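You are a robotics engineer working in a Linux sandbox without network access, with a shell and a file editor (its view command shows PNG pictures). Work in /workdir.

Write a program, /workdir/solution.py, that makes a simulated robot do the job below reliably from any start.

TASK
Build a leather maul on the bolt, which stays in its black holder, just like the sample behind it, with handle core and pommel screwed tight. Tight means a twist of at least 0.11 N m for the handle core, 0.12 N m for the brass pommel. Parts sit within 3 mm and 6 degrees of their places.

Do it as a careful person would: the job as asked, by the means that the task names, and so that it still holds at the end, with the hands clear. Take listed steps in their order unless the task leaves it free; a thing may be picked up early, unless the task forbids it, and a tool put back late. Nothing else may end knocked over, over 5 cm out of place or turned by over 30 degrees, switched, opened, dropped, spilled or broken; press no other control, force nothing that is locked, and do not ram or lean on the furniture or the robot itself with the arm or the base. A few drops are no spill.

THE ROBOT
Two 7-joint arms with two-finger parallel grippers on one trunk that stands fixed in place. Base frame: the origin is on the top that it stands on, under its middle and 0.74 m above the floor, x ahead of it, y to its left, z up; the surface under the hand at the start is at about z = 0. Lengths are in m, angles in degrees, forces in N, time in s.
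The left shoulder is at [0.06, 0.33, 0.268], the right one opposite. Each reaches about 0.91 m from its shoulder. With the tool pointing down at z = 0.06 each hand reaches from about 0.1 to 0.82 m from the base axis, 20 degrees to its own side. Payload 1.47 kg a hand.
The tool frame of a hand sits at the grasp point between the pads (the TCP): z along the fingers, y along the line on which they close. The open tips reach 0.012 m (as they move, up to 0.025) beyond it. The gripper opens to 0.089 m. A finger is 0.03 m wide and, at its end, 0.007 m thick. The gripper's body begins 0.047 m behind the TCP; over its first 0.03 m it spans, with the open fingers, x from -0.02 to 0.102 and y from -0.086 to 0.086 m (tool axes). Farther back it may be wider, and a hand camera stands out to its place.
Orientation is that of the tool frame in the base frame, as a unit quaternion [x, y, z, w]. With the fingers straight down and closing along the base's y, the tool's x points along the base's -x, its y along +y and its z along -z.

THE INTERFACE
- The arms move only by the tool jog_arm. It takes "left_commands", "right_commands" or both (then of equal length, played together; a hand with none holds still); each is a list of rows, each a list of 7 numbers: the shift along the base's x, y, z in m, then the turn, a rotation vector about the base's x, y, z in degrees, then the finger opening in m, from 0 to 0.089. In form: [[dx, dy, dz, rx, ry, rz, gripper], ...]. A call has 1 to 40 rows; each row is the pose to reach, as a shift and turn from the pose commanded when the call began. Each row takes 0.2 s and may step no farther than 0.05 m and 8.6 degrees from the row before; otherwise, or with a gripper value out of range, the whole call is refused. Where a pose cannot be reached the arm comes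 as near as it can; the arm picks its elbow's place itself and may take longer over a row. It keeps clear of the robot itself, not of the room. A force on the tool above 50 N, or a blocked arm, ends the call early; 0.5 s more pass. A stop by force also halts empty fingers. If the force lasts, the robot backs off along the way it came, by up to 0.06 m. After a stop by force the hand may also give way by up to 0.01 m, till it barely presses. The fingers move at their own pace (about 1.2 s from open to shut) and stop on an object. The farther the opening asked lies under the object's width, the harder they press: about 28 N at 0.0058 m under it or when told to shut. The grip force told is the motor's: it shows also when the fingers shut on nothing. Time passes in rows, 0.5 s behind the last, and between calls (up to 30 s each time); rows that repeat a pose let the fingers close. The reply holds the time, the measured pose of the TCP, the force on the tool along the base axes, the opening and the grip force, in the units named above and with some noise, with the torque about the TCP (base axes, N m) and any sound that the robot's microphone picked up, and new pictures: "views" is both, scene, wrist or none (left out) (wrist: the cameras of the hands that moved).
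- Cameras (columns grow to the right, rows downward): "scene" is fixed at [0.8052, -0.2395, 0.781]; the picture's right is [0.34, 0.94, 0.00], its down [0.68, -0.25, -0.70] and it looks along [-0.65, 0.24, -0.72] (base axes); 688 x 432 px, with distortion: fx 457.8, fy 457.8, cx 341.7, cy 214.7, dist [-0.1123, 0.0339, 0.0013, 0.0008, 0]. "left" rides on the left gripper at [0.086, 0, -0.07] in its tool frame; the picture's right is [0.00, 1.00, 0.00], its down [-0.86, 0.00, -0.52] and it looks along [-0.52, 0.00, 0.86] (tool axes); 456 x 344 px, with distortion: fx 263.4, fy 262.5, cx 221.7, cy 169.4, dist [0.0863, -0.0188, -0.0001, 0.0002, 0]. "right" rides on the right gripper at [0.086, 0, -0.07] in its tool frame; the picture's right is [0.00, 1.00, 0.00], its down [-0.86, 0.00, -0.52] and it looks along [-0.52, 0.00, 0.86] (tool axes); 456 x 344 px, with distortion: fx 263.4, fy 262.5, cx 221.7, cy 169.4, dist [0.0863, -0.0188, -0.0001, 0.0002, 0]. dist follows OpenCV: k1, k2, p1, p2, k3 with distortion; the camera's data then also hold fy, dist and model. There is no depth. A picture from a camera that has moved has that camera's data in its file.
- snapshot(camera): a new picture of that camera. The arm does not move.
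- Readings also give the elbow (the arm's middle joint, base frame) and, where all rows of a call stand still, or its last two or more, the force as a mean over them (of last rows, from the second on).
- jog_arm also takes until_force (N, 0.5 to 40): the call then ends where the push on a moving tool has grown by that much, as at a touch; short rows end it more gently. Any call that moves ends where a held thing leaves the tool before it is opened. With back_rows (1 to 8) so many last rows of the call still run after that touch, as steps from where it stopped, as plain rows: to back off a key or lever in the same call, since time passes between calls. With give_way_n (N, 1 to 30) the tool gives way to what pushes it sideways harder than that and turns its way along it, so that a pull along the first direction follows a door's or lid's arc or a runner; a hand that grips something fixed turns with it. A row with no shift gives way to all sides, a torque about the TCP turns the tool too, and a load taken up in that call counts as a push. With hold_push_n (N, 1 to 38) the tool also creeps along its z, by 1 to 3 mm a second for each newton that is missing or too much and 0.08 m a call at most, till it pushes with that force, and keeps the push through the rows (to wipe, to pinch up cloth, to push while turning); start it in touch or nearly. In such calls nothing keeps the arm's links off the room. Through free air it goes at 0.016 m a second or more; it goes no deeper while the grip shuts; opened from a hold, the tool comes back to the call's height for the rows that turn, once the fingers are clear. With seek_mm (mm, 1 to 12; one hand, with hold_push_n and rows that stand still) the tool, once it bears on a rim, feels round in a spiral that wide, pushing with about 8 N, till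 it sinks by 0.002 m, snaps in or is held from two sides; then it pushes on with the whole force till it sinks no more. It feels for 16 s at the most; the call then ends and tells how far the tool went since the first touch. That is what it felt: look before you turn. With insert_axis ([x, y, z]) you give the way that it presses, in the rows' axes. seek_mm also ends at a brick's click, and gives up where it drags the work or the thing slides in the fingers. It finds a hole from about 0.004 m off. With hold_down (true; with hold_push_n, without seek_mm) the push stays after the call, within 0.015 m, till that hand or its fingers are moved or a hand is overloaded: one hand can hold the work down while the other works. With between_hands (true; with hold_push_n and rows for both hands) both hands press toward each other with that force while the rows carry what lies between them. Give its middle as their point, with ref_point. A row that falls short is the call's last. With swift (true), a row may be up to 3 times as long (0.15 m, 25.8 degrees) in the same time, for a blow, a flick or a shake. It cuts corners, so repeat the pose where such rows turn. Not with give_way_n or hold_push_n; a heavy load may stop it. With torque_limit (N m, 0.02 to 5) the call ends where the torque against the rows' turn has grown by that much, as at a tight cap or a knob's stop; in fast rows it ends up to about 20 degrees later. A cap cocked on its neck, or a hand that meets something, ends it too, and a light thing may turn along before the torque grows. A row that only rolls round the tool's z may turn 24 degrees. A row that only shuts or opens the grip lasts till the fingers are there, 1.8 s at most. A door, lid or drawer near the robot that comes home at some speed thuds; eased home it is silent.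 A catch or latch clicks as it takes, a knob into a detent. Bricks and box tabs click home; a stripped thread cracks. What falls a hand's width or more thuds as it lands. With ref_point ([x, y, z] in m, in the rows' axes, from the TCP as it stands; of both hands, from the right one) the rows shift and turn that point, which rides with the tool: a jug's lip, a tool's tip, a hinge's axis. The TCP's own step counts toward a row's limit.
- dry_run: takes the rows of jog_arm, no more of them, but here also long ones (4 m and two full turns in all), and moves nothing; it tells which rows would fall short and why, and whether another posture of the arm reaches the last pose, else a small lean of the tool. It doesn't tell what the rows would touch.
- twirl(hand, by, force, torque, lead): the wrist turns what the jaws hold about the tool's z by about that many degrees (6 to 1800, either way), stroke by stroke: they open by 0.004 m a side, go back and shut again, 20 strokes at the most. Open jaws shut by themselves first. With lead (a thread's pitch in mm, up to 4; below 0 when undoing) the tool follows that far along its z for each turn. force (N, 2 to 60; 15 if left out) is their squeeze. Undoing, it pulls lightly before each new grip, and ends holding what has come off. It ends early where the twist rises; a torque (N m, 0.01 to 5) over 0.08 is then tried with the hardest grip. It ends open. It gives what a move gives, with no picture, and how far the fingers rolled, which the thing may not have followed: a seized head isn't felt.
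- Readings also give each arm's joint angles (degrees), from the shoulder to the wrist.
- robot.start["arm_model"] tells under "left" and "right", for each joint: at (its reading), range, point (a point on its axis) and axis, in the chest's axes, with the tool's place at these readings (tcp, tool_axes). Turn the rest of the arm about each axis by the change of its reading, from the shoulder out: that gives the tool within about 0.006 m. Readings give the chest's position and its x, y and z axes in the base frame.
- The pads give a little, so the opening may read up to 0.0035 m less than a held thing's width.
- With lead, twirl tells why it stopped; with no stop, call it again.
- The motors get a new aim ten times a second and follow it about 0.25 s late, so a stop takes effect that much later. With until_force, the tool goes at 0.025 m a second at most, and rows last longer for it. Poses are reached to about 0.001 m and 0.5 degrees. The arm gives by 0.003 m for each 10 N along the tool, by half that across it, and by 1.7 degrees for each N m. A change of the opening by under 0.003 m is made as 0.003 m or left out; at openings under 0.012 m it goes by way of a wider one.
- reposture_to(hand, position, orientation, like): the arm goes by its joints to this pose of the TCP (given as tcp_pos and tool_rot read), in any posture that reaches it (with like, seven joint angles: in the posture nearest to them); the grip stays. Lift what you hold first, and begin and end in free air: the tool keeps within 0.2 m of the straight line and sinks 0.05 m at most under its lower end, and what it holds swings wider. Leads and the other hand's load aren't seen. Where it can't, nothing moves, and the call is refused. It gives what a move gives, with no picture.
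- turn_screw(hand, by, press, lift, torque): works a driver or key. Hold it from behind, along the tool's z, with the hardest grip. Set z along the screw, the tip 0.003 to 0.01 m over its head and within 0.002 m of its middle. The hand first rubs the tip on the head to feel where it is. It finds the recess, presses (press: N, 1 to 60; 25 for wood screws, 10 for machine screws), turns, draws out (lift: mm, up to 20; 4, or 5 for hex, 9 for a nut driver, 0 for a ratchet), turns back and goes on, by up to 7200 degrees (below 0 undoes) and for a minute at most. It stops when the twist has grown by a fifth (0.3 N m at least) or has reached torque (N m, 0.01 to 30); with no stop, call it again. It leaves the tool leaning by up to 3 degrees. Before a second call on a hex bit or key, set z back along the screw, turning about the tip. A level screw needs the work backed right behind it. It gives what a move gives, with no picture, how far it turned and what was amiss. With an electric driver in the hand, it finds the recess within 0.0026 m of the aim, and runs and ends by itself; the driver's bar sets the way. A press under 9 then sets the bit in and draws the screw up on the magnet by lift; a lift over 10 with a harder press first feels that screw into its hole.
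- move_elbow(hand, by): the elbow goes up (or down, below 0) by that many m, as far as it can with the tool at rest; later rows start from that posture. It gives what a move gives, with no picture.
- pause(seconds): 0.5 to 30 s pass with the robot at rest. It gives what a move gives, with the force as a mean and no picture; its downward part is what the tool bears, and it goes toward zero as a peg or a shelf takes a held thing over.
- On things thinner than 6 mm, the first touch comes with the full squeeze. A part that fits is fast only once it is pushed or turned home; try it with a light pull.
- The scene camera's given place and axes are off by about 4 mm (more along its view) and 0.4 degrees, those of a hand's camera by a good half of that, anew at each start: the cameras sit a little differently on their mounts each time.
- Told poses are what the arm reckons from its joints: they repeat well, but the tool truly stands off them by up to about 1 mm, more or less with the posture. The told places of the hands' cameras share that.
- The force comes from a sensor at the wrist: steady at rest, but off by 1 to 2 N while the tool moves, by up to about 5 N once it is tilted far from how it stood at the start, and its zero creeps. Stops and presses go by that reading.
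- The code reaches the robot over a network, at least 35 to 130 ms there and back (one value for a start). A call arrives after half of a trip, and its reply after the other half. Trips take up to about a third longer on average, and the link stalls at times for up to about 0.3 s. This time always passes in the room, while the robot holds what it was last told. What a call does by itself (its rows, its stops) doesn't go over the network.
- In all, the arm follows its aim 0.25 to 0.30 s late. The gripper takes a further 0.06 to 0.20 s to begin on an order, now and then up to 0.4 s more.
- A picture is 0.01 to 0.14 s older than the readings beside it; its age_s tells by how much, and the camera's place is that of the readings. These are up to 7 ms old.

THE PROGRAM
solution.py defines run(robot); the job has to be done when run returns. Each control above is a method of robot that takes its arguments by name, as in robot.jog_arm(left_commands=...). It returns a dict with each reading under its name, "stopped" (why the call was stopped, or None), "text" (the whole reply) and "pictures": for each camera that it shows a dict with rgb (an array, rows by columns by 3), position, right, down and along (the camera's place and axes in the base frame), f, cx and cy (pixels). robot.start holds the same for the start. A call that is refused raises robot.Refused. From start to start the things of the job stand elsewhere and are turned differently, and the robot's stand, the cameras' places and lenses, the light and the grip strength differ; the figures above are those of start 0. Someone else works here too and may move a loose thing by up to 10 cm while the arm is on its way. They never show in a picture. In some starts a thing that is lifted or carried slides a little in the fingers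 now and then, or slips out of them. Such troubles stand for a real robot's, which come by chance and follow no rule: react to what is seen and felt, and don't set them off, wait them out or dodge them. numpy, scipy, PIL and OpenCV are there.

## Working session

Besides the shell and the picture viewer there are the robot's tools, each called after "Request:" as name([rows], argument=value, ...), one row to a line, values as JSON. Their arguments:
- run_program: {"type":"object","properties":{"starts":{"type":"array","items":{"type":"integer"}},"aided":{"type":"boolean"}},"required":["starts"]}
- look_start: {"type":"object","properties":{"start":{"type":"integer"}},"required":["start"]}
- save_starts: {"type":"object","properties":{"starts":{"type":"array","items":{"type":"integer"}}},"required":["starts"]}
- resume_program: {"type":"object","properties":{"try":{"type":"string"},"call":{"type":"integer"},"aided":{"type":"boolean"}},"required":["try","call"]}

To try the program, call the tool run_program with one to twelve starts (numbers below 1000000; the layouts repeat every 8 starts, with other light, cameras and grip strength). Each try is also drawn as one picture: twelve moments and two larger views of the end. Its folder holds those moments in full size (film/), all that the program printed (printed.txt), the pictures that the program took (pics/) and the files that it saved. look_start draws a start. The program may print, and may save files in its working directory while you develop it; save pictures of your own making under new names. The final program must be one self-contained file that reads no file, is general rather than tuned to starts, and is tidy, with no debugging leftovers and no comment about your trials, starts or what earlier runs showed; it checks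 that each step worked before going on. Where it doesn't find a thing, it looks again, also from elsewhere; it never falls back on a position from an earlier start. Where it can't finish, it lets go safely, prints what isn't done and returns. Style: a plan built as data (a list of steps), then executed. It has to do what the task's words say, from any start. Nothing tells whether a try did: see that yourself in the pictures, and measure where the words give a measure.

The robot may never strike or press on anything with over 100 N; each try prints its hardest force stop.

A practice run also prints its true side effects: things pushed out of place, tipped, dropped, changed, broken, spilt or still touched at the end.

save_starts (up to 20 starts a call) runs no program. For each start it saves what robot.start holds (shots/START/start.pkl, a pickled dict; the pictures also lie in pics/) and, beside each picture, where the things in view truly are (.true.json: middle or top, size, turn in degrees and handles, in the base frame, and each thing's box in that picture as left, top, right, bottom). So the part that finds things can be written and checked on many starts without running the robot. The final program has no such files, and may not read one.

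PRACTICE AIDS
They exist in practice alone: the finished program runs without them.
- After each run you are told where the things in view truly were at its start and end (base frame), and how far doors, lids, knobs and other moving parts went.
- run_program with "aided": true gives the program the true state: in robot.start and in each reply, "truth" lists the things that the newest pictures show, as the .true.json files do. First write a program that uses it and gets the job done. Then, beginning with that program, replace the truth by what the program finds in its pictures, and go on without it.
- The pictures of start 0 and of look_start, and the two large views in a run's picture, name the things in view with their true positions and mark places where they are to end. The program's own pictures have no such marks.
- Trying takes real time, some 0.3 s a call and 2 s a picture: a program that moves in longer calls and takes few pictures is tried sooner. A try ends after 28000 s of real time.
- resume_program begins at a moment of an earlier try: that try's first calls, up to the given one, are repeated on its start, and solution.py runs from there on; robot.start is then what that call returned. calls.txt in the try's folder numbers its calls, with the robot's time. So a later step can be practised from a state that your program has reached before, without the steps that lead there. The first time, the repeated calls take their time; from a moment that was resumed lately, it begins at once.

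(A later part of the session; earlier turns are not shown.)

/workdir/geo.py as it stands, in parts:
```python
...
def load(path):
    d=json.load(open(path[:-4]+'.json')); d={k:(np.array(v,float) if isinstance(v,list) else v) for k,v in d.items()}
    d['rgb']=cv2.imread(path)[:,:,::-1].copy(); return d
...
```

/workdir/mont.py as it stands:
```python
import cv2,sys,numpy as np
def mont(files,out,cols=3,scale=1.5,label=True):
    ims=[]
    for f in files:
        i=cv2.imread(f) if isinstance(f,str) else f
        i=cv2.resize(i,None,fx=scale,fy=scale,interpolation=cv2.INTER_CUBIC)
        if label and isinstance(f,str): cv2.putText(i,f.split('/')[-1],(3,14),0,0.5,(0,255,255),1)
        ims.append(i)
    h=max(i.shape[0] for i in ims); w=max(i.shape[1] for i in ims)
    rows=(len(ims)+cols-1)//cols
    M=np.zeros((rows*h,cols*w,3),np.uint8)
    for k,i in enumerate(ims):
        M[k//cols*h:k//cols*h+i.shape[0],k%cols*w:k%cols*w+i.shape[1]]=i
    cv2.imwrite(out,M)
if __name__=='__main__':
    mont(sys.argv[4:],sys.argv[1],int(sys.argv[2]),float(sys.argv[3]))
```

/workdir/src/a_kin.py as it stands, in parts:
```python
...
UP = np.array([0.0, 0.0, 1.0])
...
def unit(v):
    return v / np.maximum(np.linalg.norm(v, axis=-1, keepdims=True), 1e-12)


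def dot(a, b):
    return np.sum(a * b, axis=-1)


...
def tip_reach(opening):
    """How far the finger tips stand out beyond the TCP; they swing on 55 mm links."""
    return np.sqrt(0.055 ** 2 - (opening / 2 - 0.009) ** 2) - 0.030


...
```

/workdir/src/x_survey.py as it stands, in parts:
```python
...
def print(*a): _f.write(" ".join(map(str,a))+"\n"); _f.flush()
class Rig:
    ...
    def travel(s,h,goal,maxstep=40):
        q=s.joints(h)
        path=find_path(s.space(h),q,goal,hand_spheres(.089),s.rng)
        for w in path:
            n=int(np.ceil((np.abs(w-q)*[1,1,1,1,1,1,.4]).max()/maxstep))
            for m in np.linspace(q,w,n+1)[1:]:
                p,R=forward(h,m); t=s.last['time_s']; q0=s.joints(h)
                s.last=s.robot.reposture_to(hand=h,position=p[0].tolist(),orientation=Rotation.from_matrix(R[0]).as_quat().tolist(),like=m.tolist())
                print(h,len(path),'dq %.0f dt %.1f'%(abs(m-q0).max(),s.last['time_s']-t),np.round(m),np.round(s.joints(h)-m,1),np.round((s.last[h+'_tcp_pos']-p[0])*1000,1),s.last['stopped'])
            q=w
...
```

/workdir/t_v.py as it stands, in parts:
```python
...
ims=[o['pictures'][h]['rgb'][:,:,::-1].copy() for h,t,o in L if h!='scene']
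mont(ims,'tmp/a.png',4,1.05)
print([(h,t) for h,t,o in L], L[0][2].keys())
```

View /workdir/tmp/z.png

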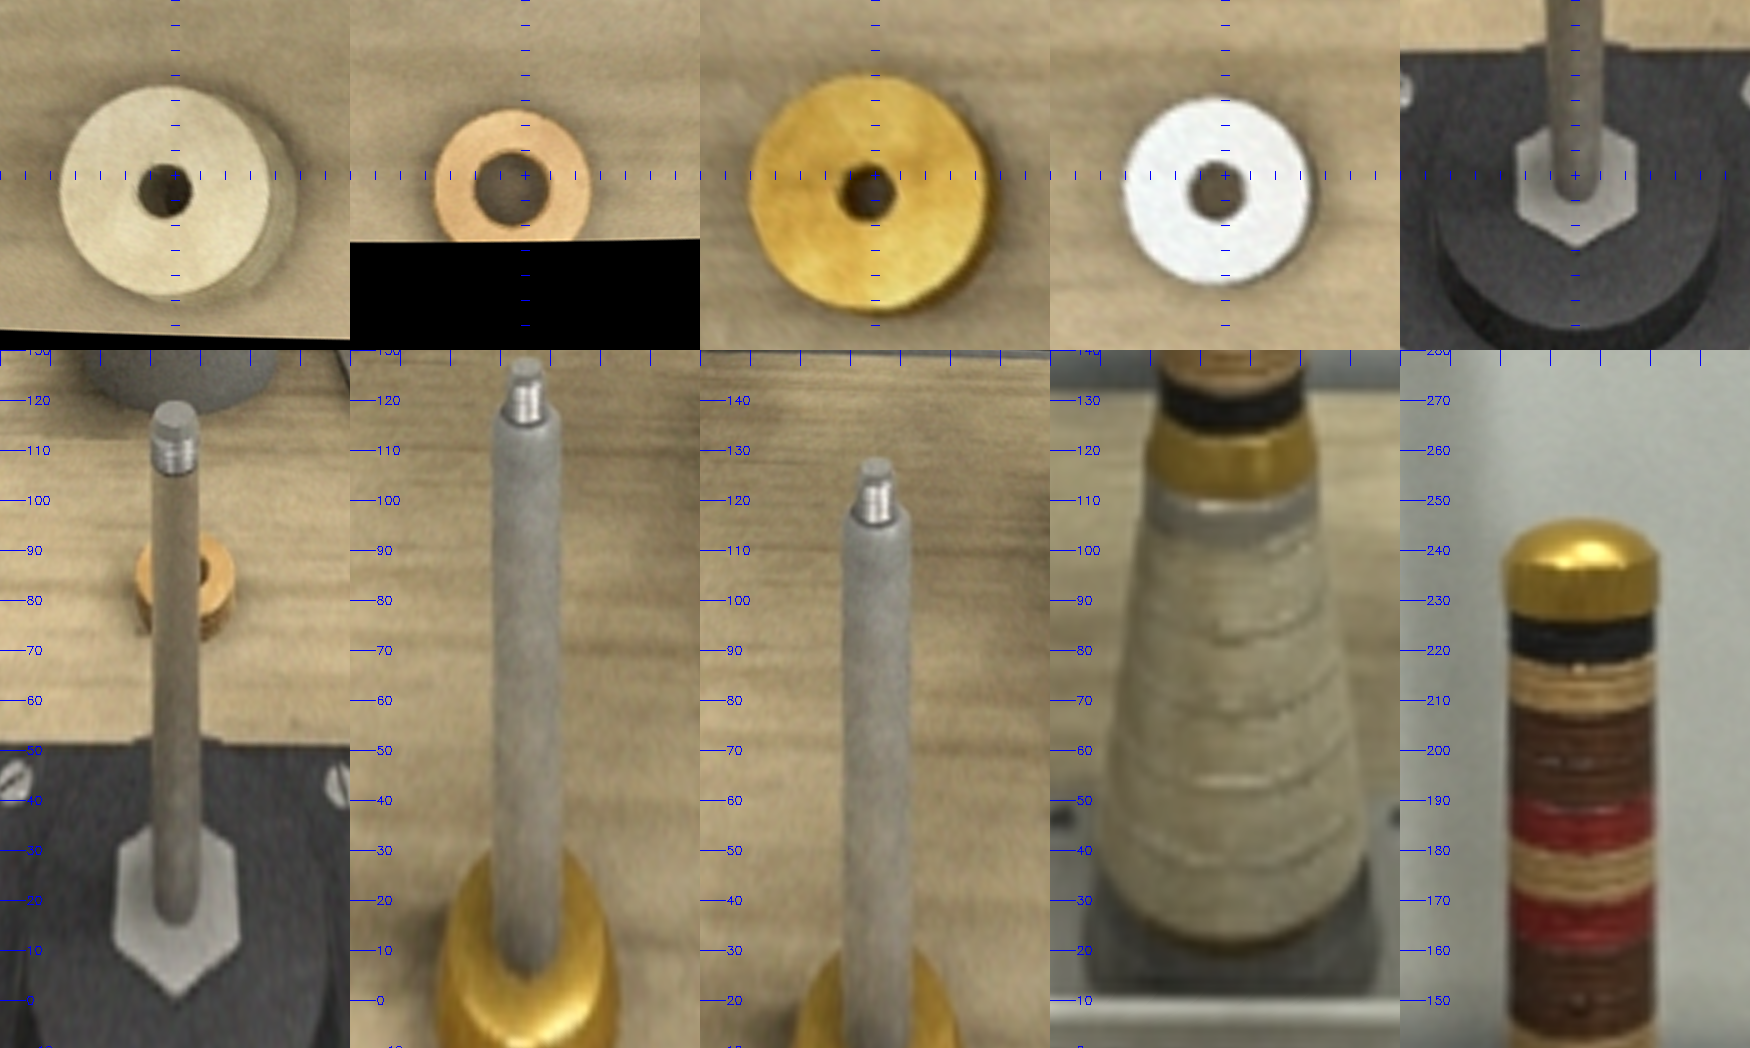

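```bash
cd /workdir; cat > src/b_vis.py <<'EOF'
# --------------------------------------------------------------------------------------------
# The parts
# --------------------------------------------------------------------------------------------

@dataclass(frozen=True)
class Shape:
    """A turned part: (radius, height) from its foot up, its bore, and a rod on top."""
    profile: tuple
    bore: float = 0.0
    rod: tuple = None

    @property
    def radius(self):
        return max(r for r, _ in self.profile)

    @property
    def height(self):
        return self.profile[-1][1]


def ring(foot, top, height, bore):
    return Shape(((foot / 2, 0.0), (top / 2, height)), bore / 2)


DISCS = {f"{size} mm rawhide disc": ring(size / 1000, (size - 4) / 1000, 0.014, 0.011)
         for size in (58, 54, 50, 46, 42)}
WASHER = ring(0.032, 0.032, 0.010, 0.015)
LEATHERS = ("black", "brown", "red", "tan")
PLATE, SPACER, CORE, POMMEL = "brass plate", "steel spacer", "handle core", "brass pommel"
SHAPES = {
    PLATE: ring(0.048, 0.048, 0.008, 0.0115),
    SPACER: ring(0.038, 0.038, 0.008, 0.0115),
    CORE: Shape(((0.018, 0.0), (0.018, 0.006), (0.016, 0.014)), rod=(0.007, 0.118)),
    POMMEL: Shape(((0.017, 0.0), (0.017, 0.011), (0.0145, 0.015), (0.009, 0.0185), (0.002, 0.020))),
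    **DISCS, **{f"{colour} washer": WASHER for colour in LEATHERS},
}


# --------------------------------------------------------------------------------------------
# Seeing
# --------------------------------------------------------------------------------------------

class View:
    """A hand camera's picture. `mount` corrects its told place and axes (camera axes)."""

    def __init__(self, picture, opening, mount):
        self.rgb = np.asarray(picture["rgb"], np.float32)
        self.focal = np.array([picture["f"], picture.get("fy", picture["f"])])
        self.centre = np.array([picture["cx"], picture["cy"]])
        self.dist = np.asarray(picture.get("dist", np.zeros(5)), float)
        self.told_pos = np.asarray(picture["position"], float)
        self.told_axes = np.column_stack([picture[k] for k in ("right", "down", "along")])
        self.remount(np.zeros(6))
        self.free = self.mask_fingers(opening)
        self.remount(mount)

    def remount(self, mount):
        self.pos = self.told_pos + self.told_axes @ mount[:3]
        self.axes = self.told_axes @ Rotation.from_rotvec(mount[3:]).as_matrix()

    def mask_fingers(self, opening):
        axes = self.axes @ CAMERA_AXES.T
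        tcp = self.pos - axes @ CAMERA_PLACE
        tip, pad = tip_reach(opening), opening / 2
        free = np.ones(self.rgb.shape[:2], np.uint8)
        for side in (-1, 1):
            corners = np.array([(x, side * y, z) for x in (-0.017, 0.017) for y, z in (
                (pad - 0.002, tip + 0.002), (pad + 0.011, tip + 0.002), (pad + 0.024, tip - 0.035),
                (pad - 0.002, -0.05), (pad + 0.055, -0.05))])
            pixels = self.project(tcp + corners @ axes.T)
            cv2.fillConvexPoly(free, cv2.convexHull(np.round(pixels).astype(np.int32)), 0)
        free[[0, 1, -2, -1]] = free[:, [0, 1, -2, -1]] = 0
        return free.astype(np.float32)

    def project(self, points):
        local = (points - self.pos) @ self.axes
        depth = np.maximum(local[..., 2], 1e-4)
        x, y = np.clip(local[..., 0] / depth, -1.6, 1.6), np.clip(local[..., 1] / depth, -1.6, 1.6)
        k1, k2, p1, p2, k3 = self.dist
        rr = x * x + y * y
        gain = 1 + rr * (k1 + rr * (k2 + rr * k3))
        bent = np.stack([x * gain + 2 * p1 * x * y + p2 * (rr + 2 * x * x),
                         y * gain + 2 * p2 * x * y + p1 * (rr + 2 * y * y)], axis=-1)
        return bent * self.focal + self.centre

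    def at(self, pixels):
        """Colours at the pixels, and whether they are in sight."""
        grid = pixels.reshape(-1, pixels.shape[-2], 2).astype(np.float32)
        colours = cv2.remap(self.rgb, grid, None, cv2.INTER_CUBIC, borderMode=cv2.BORDER_REPLICATE)
        seen = cv2.remap(self.free, grid, None, cv2.INTER_NEAREST) > 0.5
        return colours.reshape(pixels.shape[:-1] + (3,)), seen.reshape(pixels.shape[:-1])

    def sample(self, points):
        return self.at(self.project(points))

    def colour(self, points):
        """The median colour over the points, or None if most are hidden."""
        colours, seen = self.sample(points)
        return np.maximum(np.median(colours[seen], axis=0), 1.0) if seen.mean() > 0.25 else None


CAMERA_PLACE = np.array([0.086, 0.0, -0.070])
CAMERA_AXES = np.array([[0.0, -0.8555, -0.5178], [1.0, 0.0, 0.0], [0.0, -0.5178, 0.8555]])
BENCH = ((-0.10, 0.56), (-0.42, 0.43))
GRID = 0.001


def bench_grid(height, step=GRID, area=BENCH):
    x, y = np.meshgrid(np.arange(*area[0], step), np.arange(*area[1], step), indexing="ij")
    return np.stack([x, y, np.full_like(x, height)], axis=-1)


def round_about(count):
    angles = (np.arange(count) + 0.5) * 2 * np.pi / count
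    return np.column_stack([np.cos(angles), np.sin(angles), np.zeros(count)])


def circles(foot, radii, height, count=32):
    return foot + height * UP + np.multiply.outer(radii, round_about(count))


def outline(view, shape, foot):
    """Points on the edges that the shape shows from the camera, and a step outward at each."""
    rim = round_about(48)
    (foot_r, _), (top_r, height) = shape.profile[0], shape.profile[-1]
    if shape.bore:
        wall = rim * height + UP * (foot_r - top_r)
        near = rim[dot(unit(wall), unit(view.pos - foot - rim * foot_r)) > 0.15]
        edges = [(rim, top_r, height), (near, foot_r, 0.0), (rim[::2], shape.bore, height)]
        return (np.vstack([foot + out * r + UP * z for out, r, z in edges]),
                np.vstack([out for out, _, _ in edges]))
    skin = np.vstack([foot + round_about(96) * r + UP * z for r, z in shape.profile])
    sight = unit(foot + UP * height / 2 - view.pos)
    aside = unit(np.cross(sight, UP))
    outward = rim[:, :1] * aside + rim[:, 1:2] * np.cross(aside, sight)
    rays = skin - view.pos
    points = skin[np.argmax(rays / (rays @ sight)[:, None] @ outward.T, axis=0)]
    if shape.rod:
        rod_r, rod_top = shape.rod
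        keep = (np.abs((points - foot) @ aside) > rod_r + 0.002) | (rim[:, 1] < 0)
        rod_points, rod_outward = rod_outline(view, foot, rod_r, height + 0.02, rod_top - 0.008)
        return np.vstack([points[keep], rod_points]), np.vstack([outward[keep], rod_outward])
    return points, outward


def rod_outline(view, foot, radius, low, high, count=16):
    aside = unit(np.cross(foot - view.pos, UP))
    outward = np.repeat([aside, -aside], count, axis=0)
    return foot + np.tile(np.linspace(low, high, count), 2)[:, None] * UP + outward * radius, outward


def edge_offsets(view, points, outward, reach):
    """How far (pixels) the picture's edges lie from the points, along which normals, how clear."""
    pixels = view.project(points)
    along = view.project(points + 1e-4 * np.cross(outward, points - view.pos)) - pixels
    flat = np.abs(outward[:, 2]) < 1e-9
    round_rim = view.project(points + 1e-4 * np.cross(outward, UP)) - pixels
    on_rim = flat & (np.abs(dot(outward, unit(points - view.pos))) > 0.03)
    along = unit(np.where(on_rim[:, None], round_rim, along))
    normals = along[:, ::-1] * [1, -1]
    normals *= np.sign(dot(normals, view.project(points + 1e-4 * outward) - pixels) + 1e-12)[:, None]
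    steps = np.arange(-reach - 1, reach + 1.01, 0.25)
    lines = pixels[:, None] + steps[:, None] * normals[:, None]
    colours, seen = view.at(lines + np.multiply.outer([-0.7, 0, 0.7], along)[:, :, None])
    colours = np.sqrt(np.maximum(colours.mean(axis=0), 0) + 10)
    slope = np.linalg.norm(colours[:, 6:] - colours[:, :-6], axis=2)
    steps = steps[3:-3]
    best = np.argmax((slope * np.exp(-0.5 * (steps / (1.2 * reach)) ** 2))[:, 1:-1], axis=1) + 1
    before, peak, after = (slope[np.arange(len(best)), best + i] for i in (-1, 0, 1))
    curve = np.minimum(before - 2 * peak + after, -1e-6)
    offsets = steps[best] + 0.25 * np.clip(0.5 * (before - after) / curve, -1.5, 1.5)
    return offsets, normals, peak ** 2 / (peak ** 2 + 0.6 ** 2), seen.all(axis=(0, 2))


@dataclass
class Fit:
    foot: np.ndarray
    score: float
    seen: float
    swell: float


def fit_outline(views, edges, foot, reaches=(3, 2, 1.5, 1.5), ways=np.eye(3)[:2]):
    """Shift an outline, edges(view, foot), along `ways` until it lies on the pictures' edges."""
    foot, swell = np.array(foot, float), 0.0
    for reach in reaches:
        rows, offsets, weights, in_sight = [], [], [], []
        for view in views:
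            points, outward = edges(view, foot)
            offset, normals, clear, seen = edge_offsets(view, points, outward, reach)
            pixels = view.project(points)
            rows.append(np.column_stack([dot(view.project(points + 1e-4 * way) - pixels, normals) * 10
                                         for way in (*ways, outward)]))
            offsets.append(offset)
            weights.append(clear * seen)
            in_sight.append(seen)
        rows, offsets, weights, in_sight = map(np.concatenate, (rows, offsets, weights, in_sight))
        damping = np.diag([0.02] * len(ways) + [0.5])
        step = np.zeros(len(ways) + 1)
        for spread in (reach, reach / 2, 0.5, 0.4):
            weighted = rows.T * (weights / (1 + ((offsets - rows @ step) / spread) ** 2))
            step = np.linalg.solve(weighted @ rows + damping, weighted @ offsets)
        foot, swell = foot + step[:-1] @ ways / 1000, step[-1] / 1000
    misfit = offsets - rows[:, :-1] @ step[:-1]
    score = np.sum(weights * np.exp(-0.5 * (misfit / 0.7) ** 2)) / max(in_sight.sum(), 1)
    return Fit(foot, score, in_sight.mean(), swell)


def fit_shape(views, shape, foot, **options):
    return fit_outline(views, lambda view, at: outline(view, shape, at), foot, **options)


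def round_things(view, area=BENCH):
    """Places (x, y) on the bench where the picture shows something round, and its radius."""
    grid = bench_grid(0.010, area=area)
    top_view, seen = view.sample(grid)
    seen &= np.linalg.norm(grid - view.pos, axis=2) < 2.4 * view.pos[2]
    top_view = cv2.GaussianBlur(np.sqrt(np.maximum(top_view, 0) + 10), None, 1.0)
    dx, dy = np.gradient(top_view, axis=(0, 1))
    power = np.sum(dx * dx + dy * dy, axis=2) + 0.15 ** 2
    even = (np.sum(dx * dx - dy * dy, axis=2) / power * seen).astype(np.float32)
    odd = (np.sum(2 * dx * dy, axis=2) / power * seen).astype(np.float32)
    radii = np.array([16, 19, 21, 23, 25, 27])
    x, y = np.mgrid[-31:32, -31:32]
    responses = []
    for radius in radii:
        band = np.exp(-0.5 * (np.hypot(x, y) - radius) ** 2)
        kernel = band / band.sum() * np.exp(2j * np.arctan2(y, x))
        responses.append(cv2.filter2D(even, -1, kernel.real) + cv2.filter2D(odd, -1, kernel.imag))
    best = np.max(responses, axis=0)
    peaks = (best == maximum_filter(best, 21)) & (best > 0.2) & seen
    return zip(grid[peaks][:, :2], radii[np.argmax(responses, axis=0)[peaks]] * GRID, best[peaks])

EOF
cat > dev.py <<'EOF'
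import pickle,glob,json,time,sys
for f in ('a_kin','b_vis'): exec(open(f'src/{f}.py').read())
np.set_printoptions(precision=3,suppress=True,linewidth=170)
RUN={s:(f'runs/006_start{s}' if s!=5 else 'runs/005_start5') for s in range(8)}
def views(s):
    return [(h,t,View(o['pictures'][h],.089,np.zeros(6))) for h,t,o in pickle.load(open(RUN[s]+'/log.pkl','rb')) if h!='scene']
def truth(s):
    T={}
    for k in (s%8,s%8+8):
      for c in ('scene','left','right'):
        for t in json.load(open(f'shots/{k}/pics/000_{c}.true.json'))['things']: T[tuple(t['centre'][:2])]=t
    return T
def show(v,sc=2): return cv2.resize(v.rgb.astype(np.uint8)[:,:,::-1],None,fx=sc,fy=sc,interpolation=cv2.INTER_CUBIC)
def dots(im,v,P,sc=2,col=(0,0,255)):
    for p in (v.project(np.atleast_2d(P))+.5)*sc-.5: cv2.circle(im,(int(p[0]*8),int(p[1]*8)),4,col,-1,cv2.LINE_AA,3)
EOF
cat > t_det.py <<'EOF'
from dev import *
from mont import mont
ims=[]
for s,k in ((1,0),(1,1),(5,7),(3,8),(6,2),(7,5)):
    h,t,v=views(s)[k]; im=show(v,1.4); im[cv2.resize(v.free,im.shape[1::-1])<.5]//=2
    t0=time.time();C=list(round_things(v));t1=time.time()
    for xy,r,sc in C:
        best=max(((fit_shape([v],S,[*xy,0]),S) for S in set(SHAPES.values()) if abs(S.profile[-1 if S.bore else 0][0]-r)<0.0035),key=lambda a:a[0].score)
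        f,S=best
        dots(im,v,outline(v,S,f.foot)[0],1.4,(0,0,255) if f.score>.5 else (255,0,0))
        p=v.project(f.foot)*1.4
        cv2.putText(im,'%d %d %d'%(sc*100,f.score*100,S.radius*2000),(int(p[0]-30),int(p[1]-22)),0,.42,(255,255,0),1)
    print(len(C),t1-t0,time.time()-t1); ims.append(im)
mont(ims,'tmp/a.png',3,1)
EOF
python3 t_det.py
```

```text
97 1.035351037979126 6.9936864376068115
72 0.834449291229248 5.273716449737549
97 0.9382429122924805 6.681612968444824
76 0.8267946243286133 5.424157381057739
83 0.864598274230957 5.744868755340576
56 0.8687589168548584 3.7680160999298096
```

View /workdir/tmp/a.png

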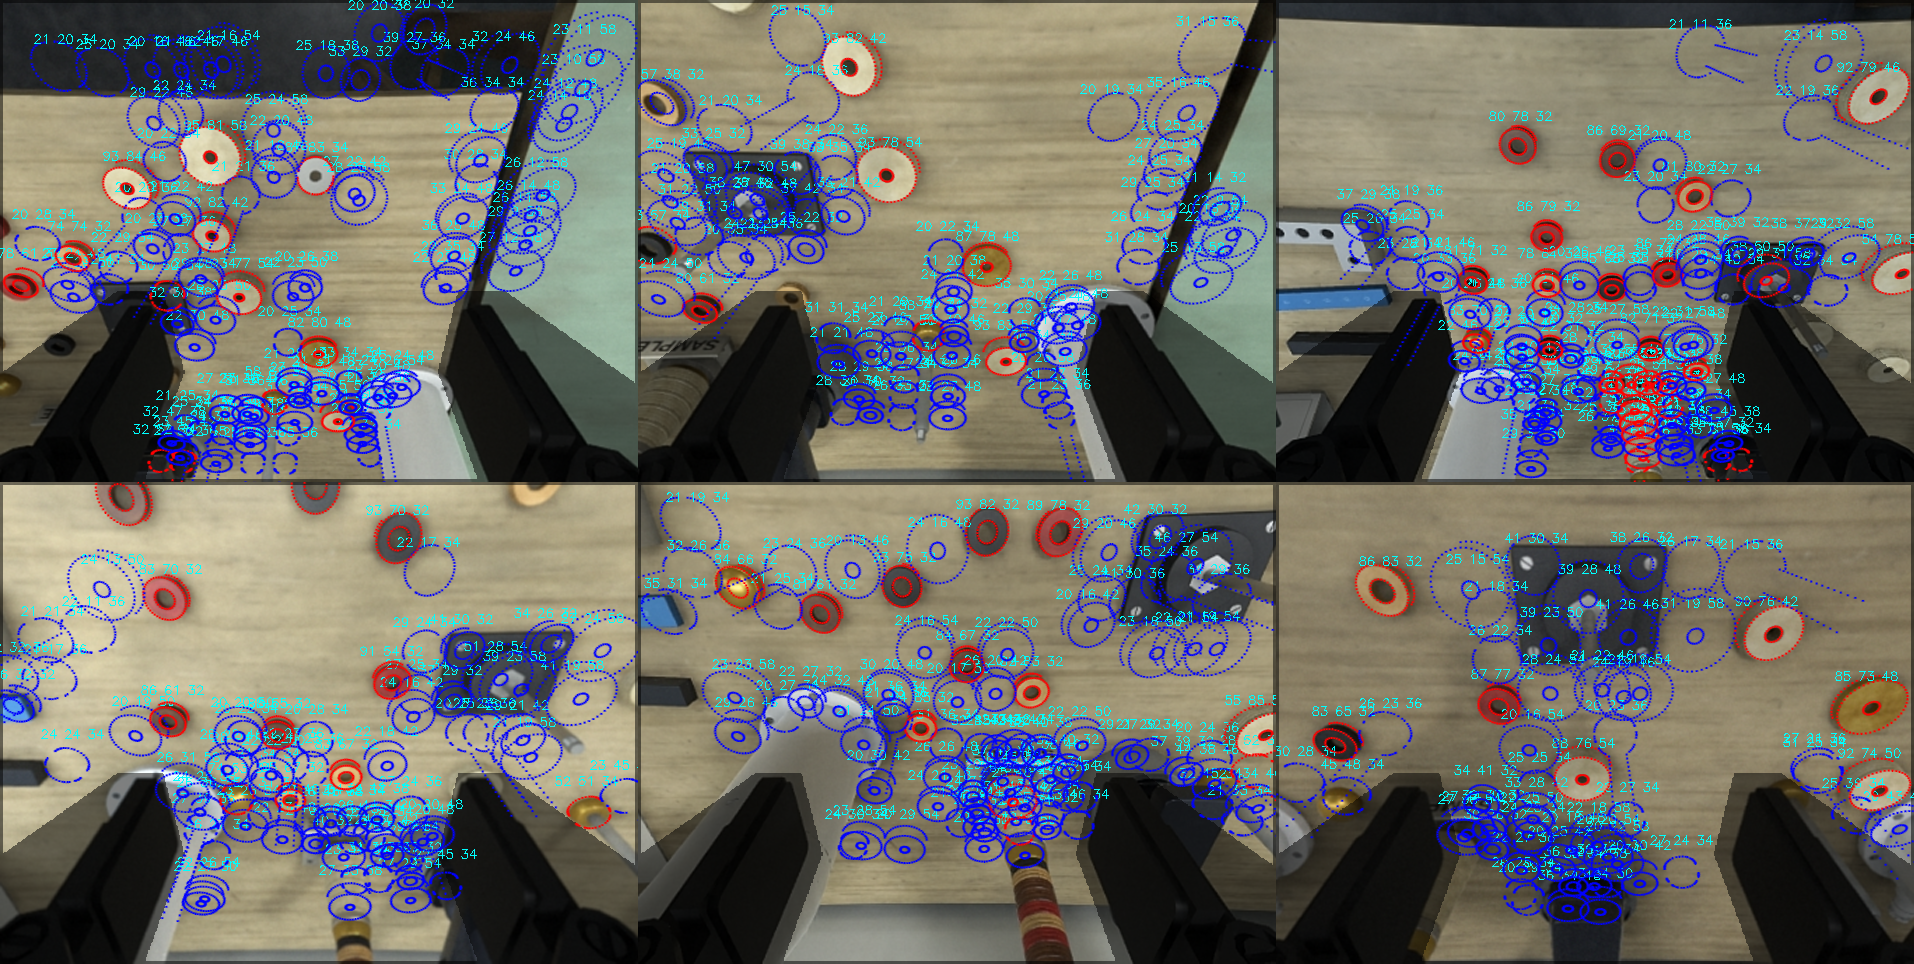

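```bash
cd /workdir; python3 - <<'EOF'
s=open('src/b_vis.py').read()
s=s.replace("""(pad + 0.011, tip + 0.002), (pad + 0.024, tip - 0.035),
                (pad - 0.002, -0.05), (pad + 0.055, -0.05))""","""(pad + 0.010, tip + 0.002),
                (pad - 0.002, -0.045), (pad + 0.030, -0.045))""")
s=s.replace("(best > 0.2)","(best > 0.45)")
open('src/b_vis.py','w').write(s)
EOF
cat > t_col.py <<'EOF'
from dev import *
D=[]
for s in range(8):
  for h,t,v in views(s):
    for xy,r,sc in round_things(v):
        fs=[(fit_shape([v],S,[*xy,0]),S) for S in set(SHAPES.values()) if abs(S.profile[-1 if S.bore else 0][0]-r)<0.0035]
        f,S=max(fs,key=lambda a:a[0].score)
        rr=S.profile[-1][0] if S.bore else 0.012
        top=v.colour(circles(f.foot,np.linspace(max(S.bore,0.005)+.002,rr-.002,3),S.height if S.bore else .014))
        wood=v.colour(circles(f.foot,S.radius+np.array([.012,.016,.02]),0))
        if top is None or wood is None: continue
        D.append((s,h,t,f,S,sc,top,wood,np.linalg.norm(f.foot-v.pos)/v.pos[2]))
pickle.dump([(s,h,t,f.foot,f.score,f.seen,f.swell,S.radius,S.height,sc,top,wood,ob) for s,h,t,f,S,sc,top,wood,ob in D],open('tmp/det.pkl','wb'))
EOF
python3 t_col.py; cat > t_col2.py <<'EOF'
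from dev import *
D=pickle.load(open('tmp/det.pkl','rb'))
im=np.full((800,1800,3),255,np.uint8)
for s,h,t,foot,score,seen,swell,r,H,sc,top,wood,ob in D:
    l=np.log(top/wood); c=tuple(int(x) for x in top[::-1])
    good=sc>.6 and score>.5
    for k,(x,y) in enumerate(((l[0]-l[1],l[2]-l[1]),(l[0]-l[1],l[1]*.6))):
        p=(int(250+x*500+900*k),int(250-y*330)); cv2.circle(im,p,4,c,-1 if good else 1)
        if good and H==0.02: cv2.circle(im,p,6,(255,0,0),1)
for k in (0,1):
  for x in np.arange(-.4,1.3,.2): cv2.line(im,(int(250+x*500+900*k),0),(int(250+x*500+900*k),800),(200,200,200),1); cv2.putText(im,'%.1f'%x,(int(250+x*500+900*k),790),0,.4,0)
  for y in np.arange(-1.6,.8,.2): cv2.line(im,(900*k,int(250-y*330)),(900*k+890,int(250-y*330)),(200,200,200),1); cv2.putText(im,'%.2f'%(y/(1,.6)[k]),(900*k,int(250-y*330)),0,.4,0)
cv2.imwrite('tmp/a.png',im)
import collections
sw=collections.defaultdict(list)
for s,h,t,foot,score,seen,swell,r,H,sc,top,wood,ob in D:
    T=truth(s) if 0 else None
    if sc>.6 and score>.5: sw[(r,H)].append((swell*1000,score,sc))
for k in sorted(sw): a=np.array(sw[k]);print(k,len(a),a.mean(0),a.std(0))
EOF
python3 t_col2.py
```

```text
(0.016, 0.01) 520 [-0.352  0.707  0.819] [0.309 0.084 0.061]
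(0.017, 0.02) 36 [-0.401  0.668  0.691] [0.326 0.093 0.077]
(0.018, 0.014) 14 [-0.276  0.729  0.635] [0.172 0.062 0.025]
(0.019, 0.008) 22 [-0.4    0.771  0.827] [0.211 0.074 0.104]
(0.021, 0.014) 44 [-0.158  0.801  0.916] [0.143 0.056 0.037]
(0.023, 0.014) 49 [-0.164  0.787  0.89 ] [0.131 0.064 0.102]
(0.024, 0.008) 43 [-0.51   0.764  0.847] [0.206 0.057 0.034]
(0.025, 0.014) 51 [-0.206  0.786  0.899] [0.214 0.076 0.079]
(0.027, 0.014) 83 [-0.204  0.778  0.901] [0.194 0.064 0.077]
(0.029, 0.014) 41 [-0.236  0.795  0.928] [0.175 0.063 0.033]
```

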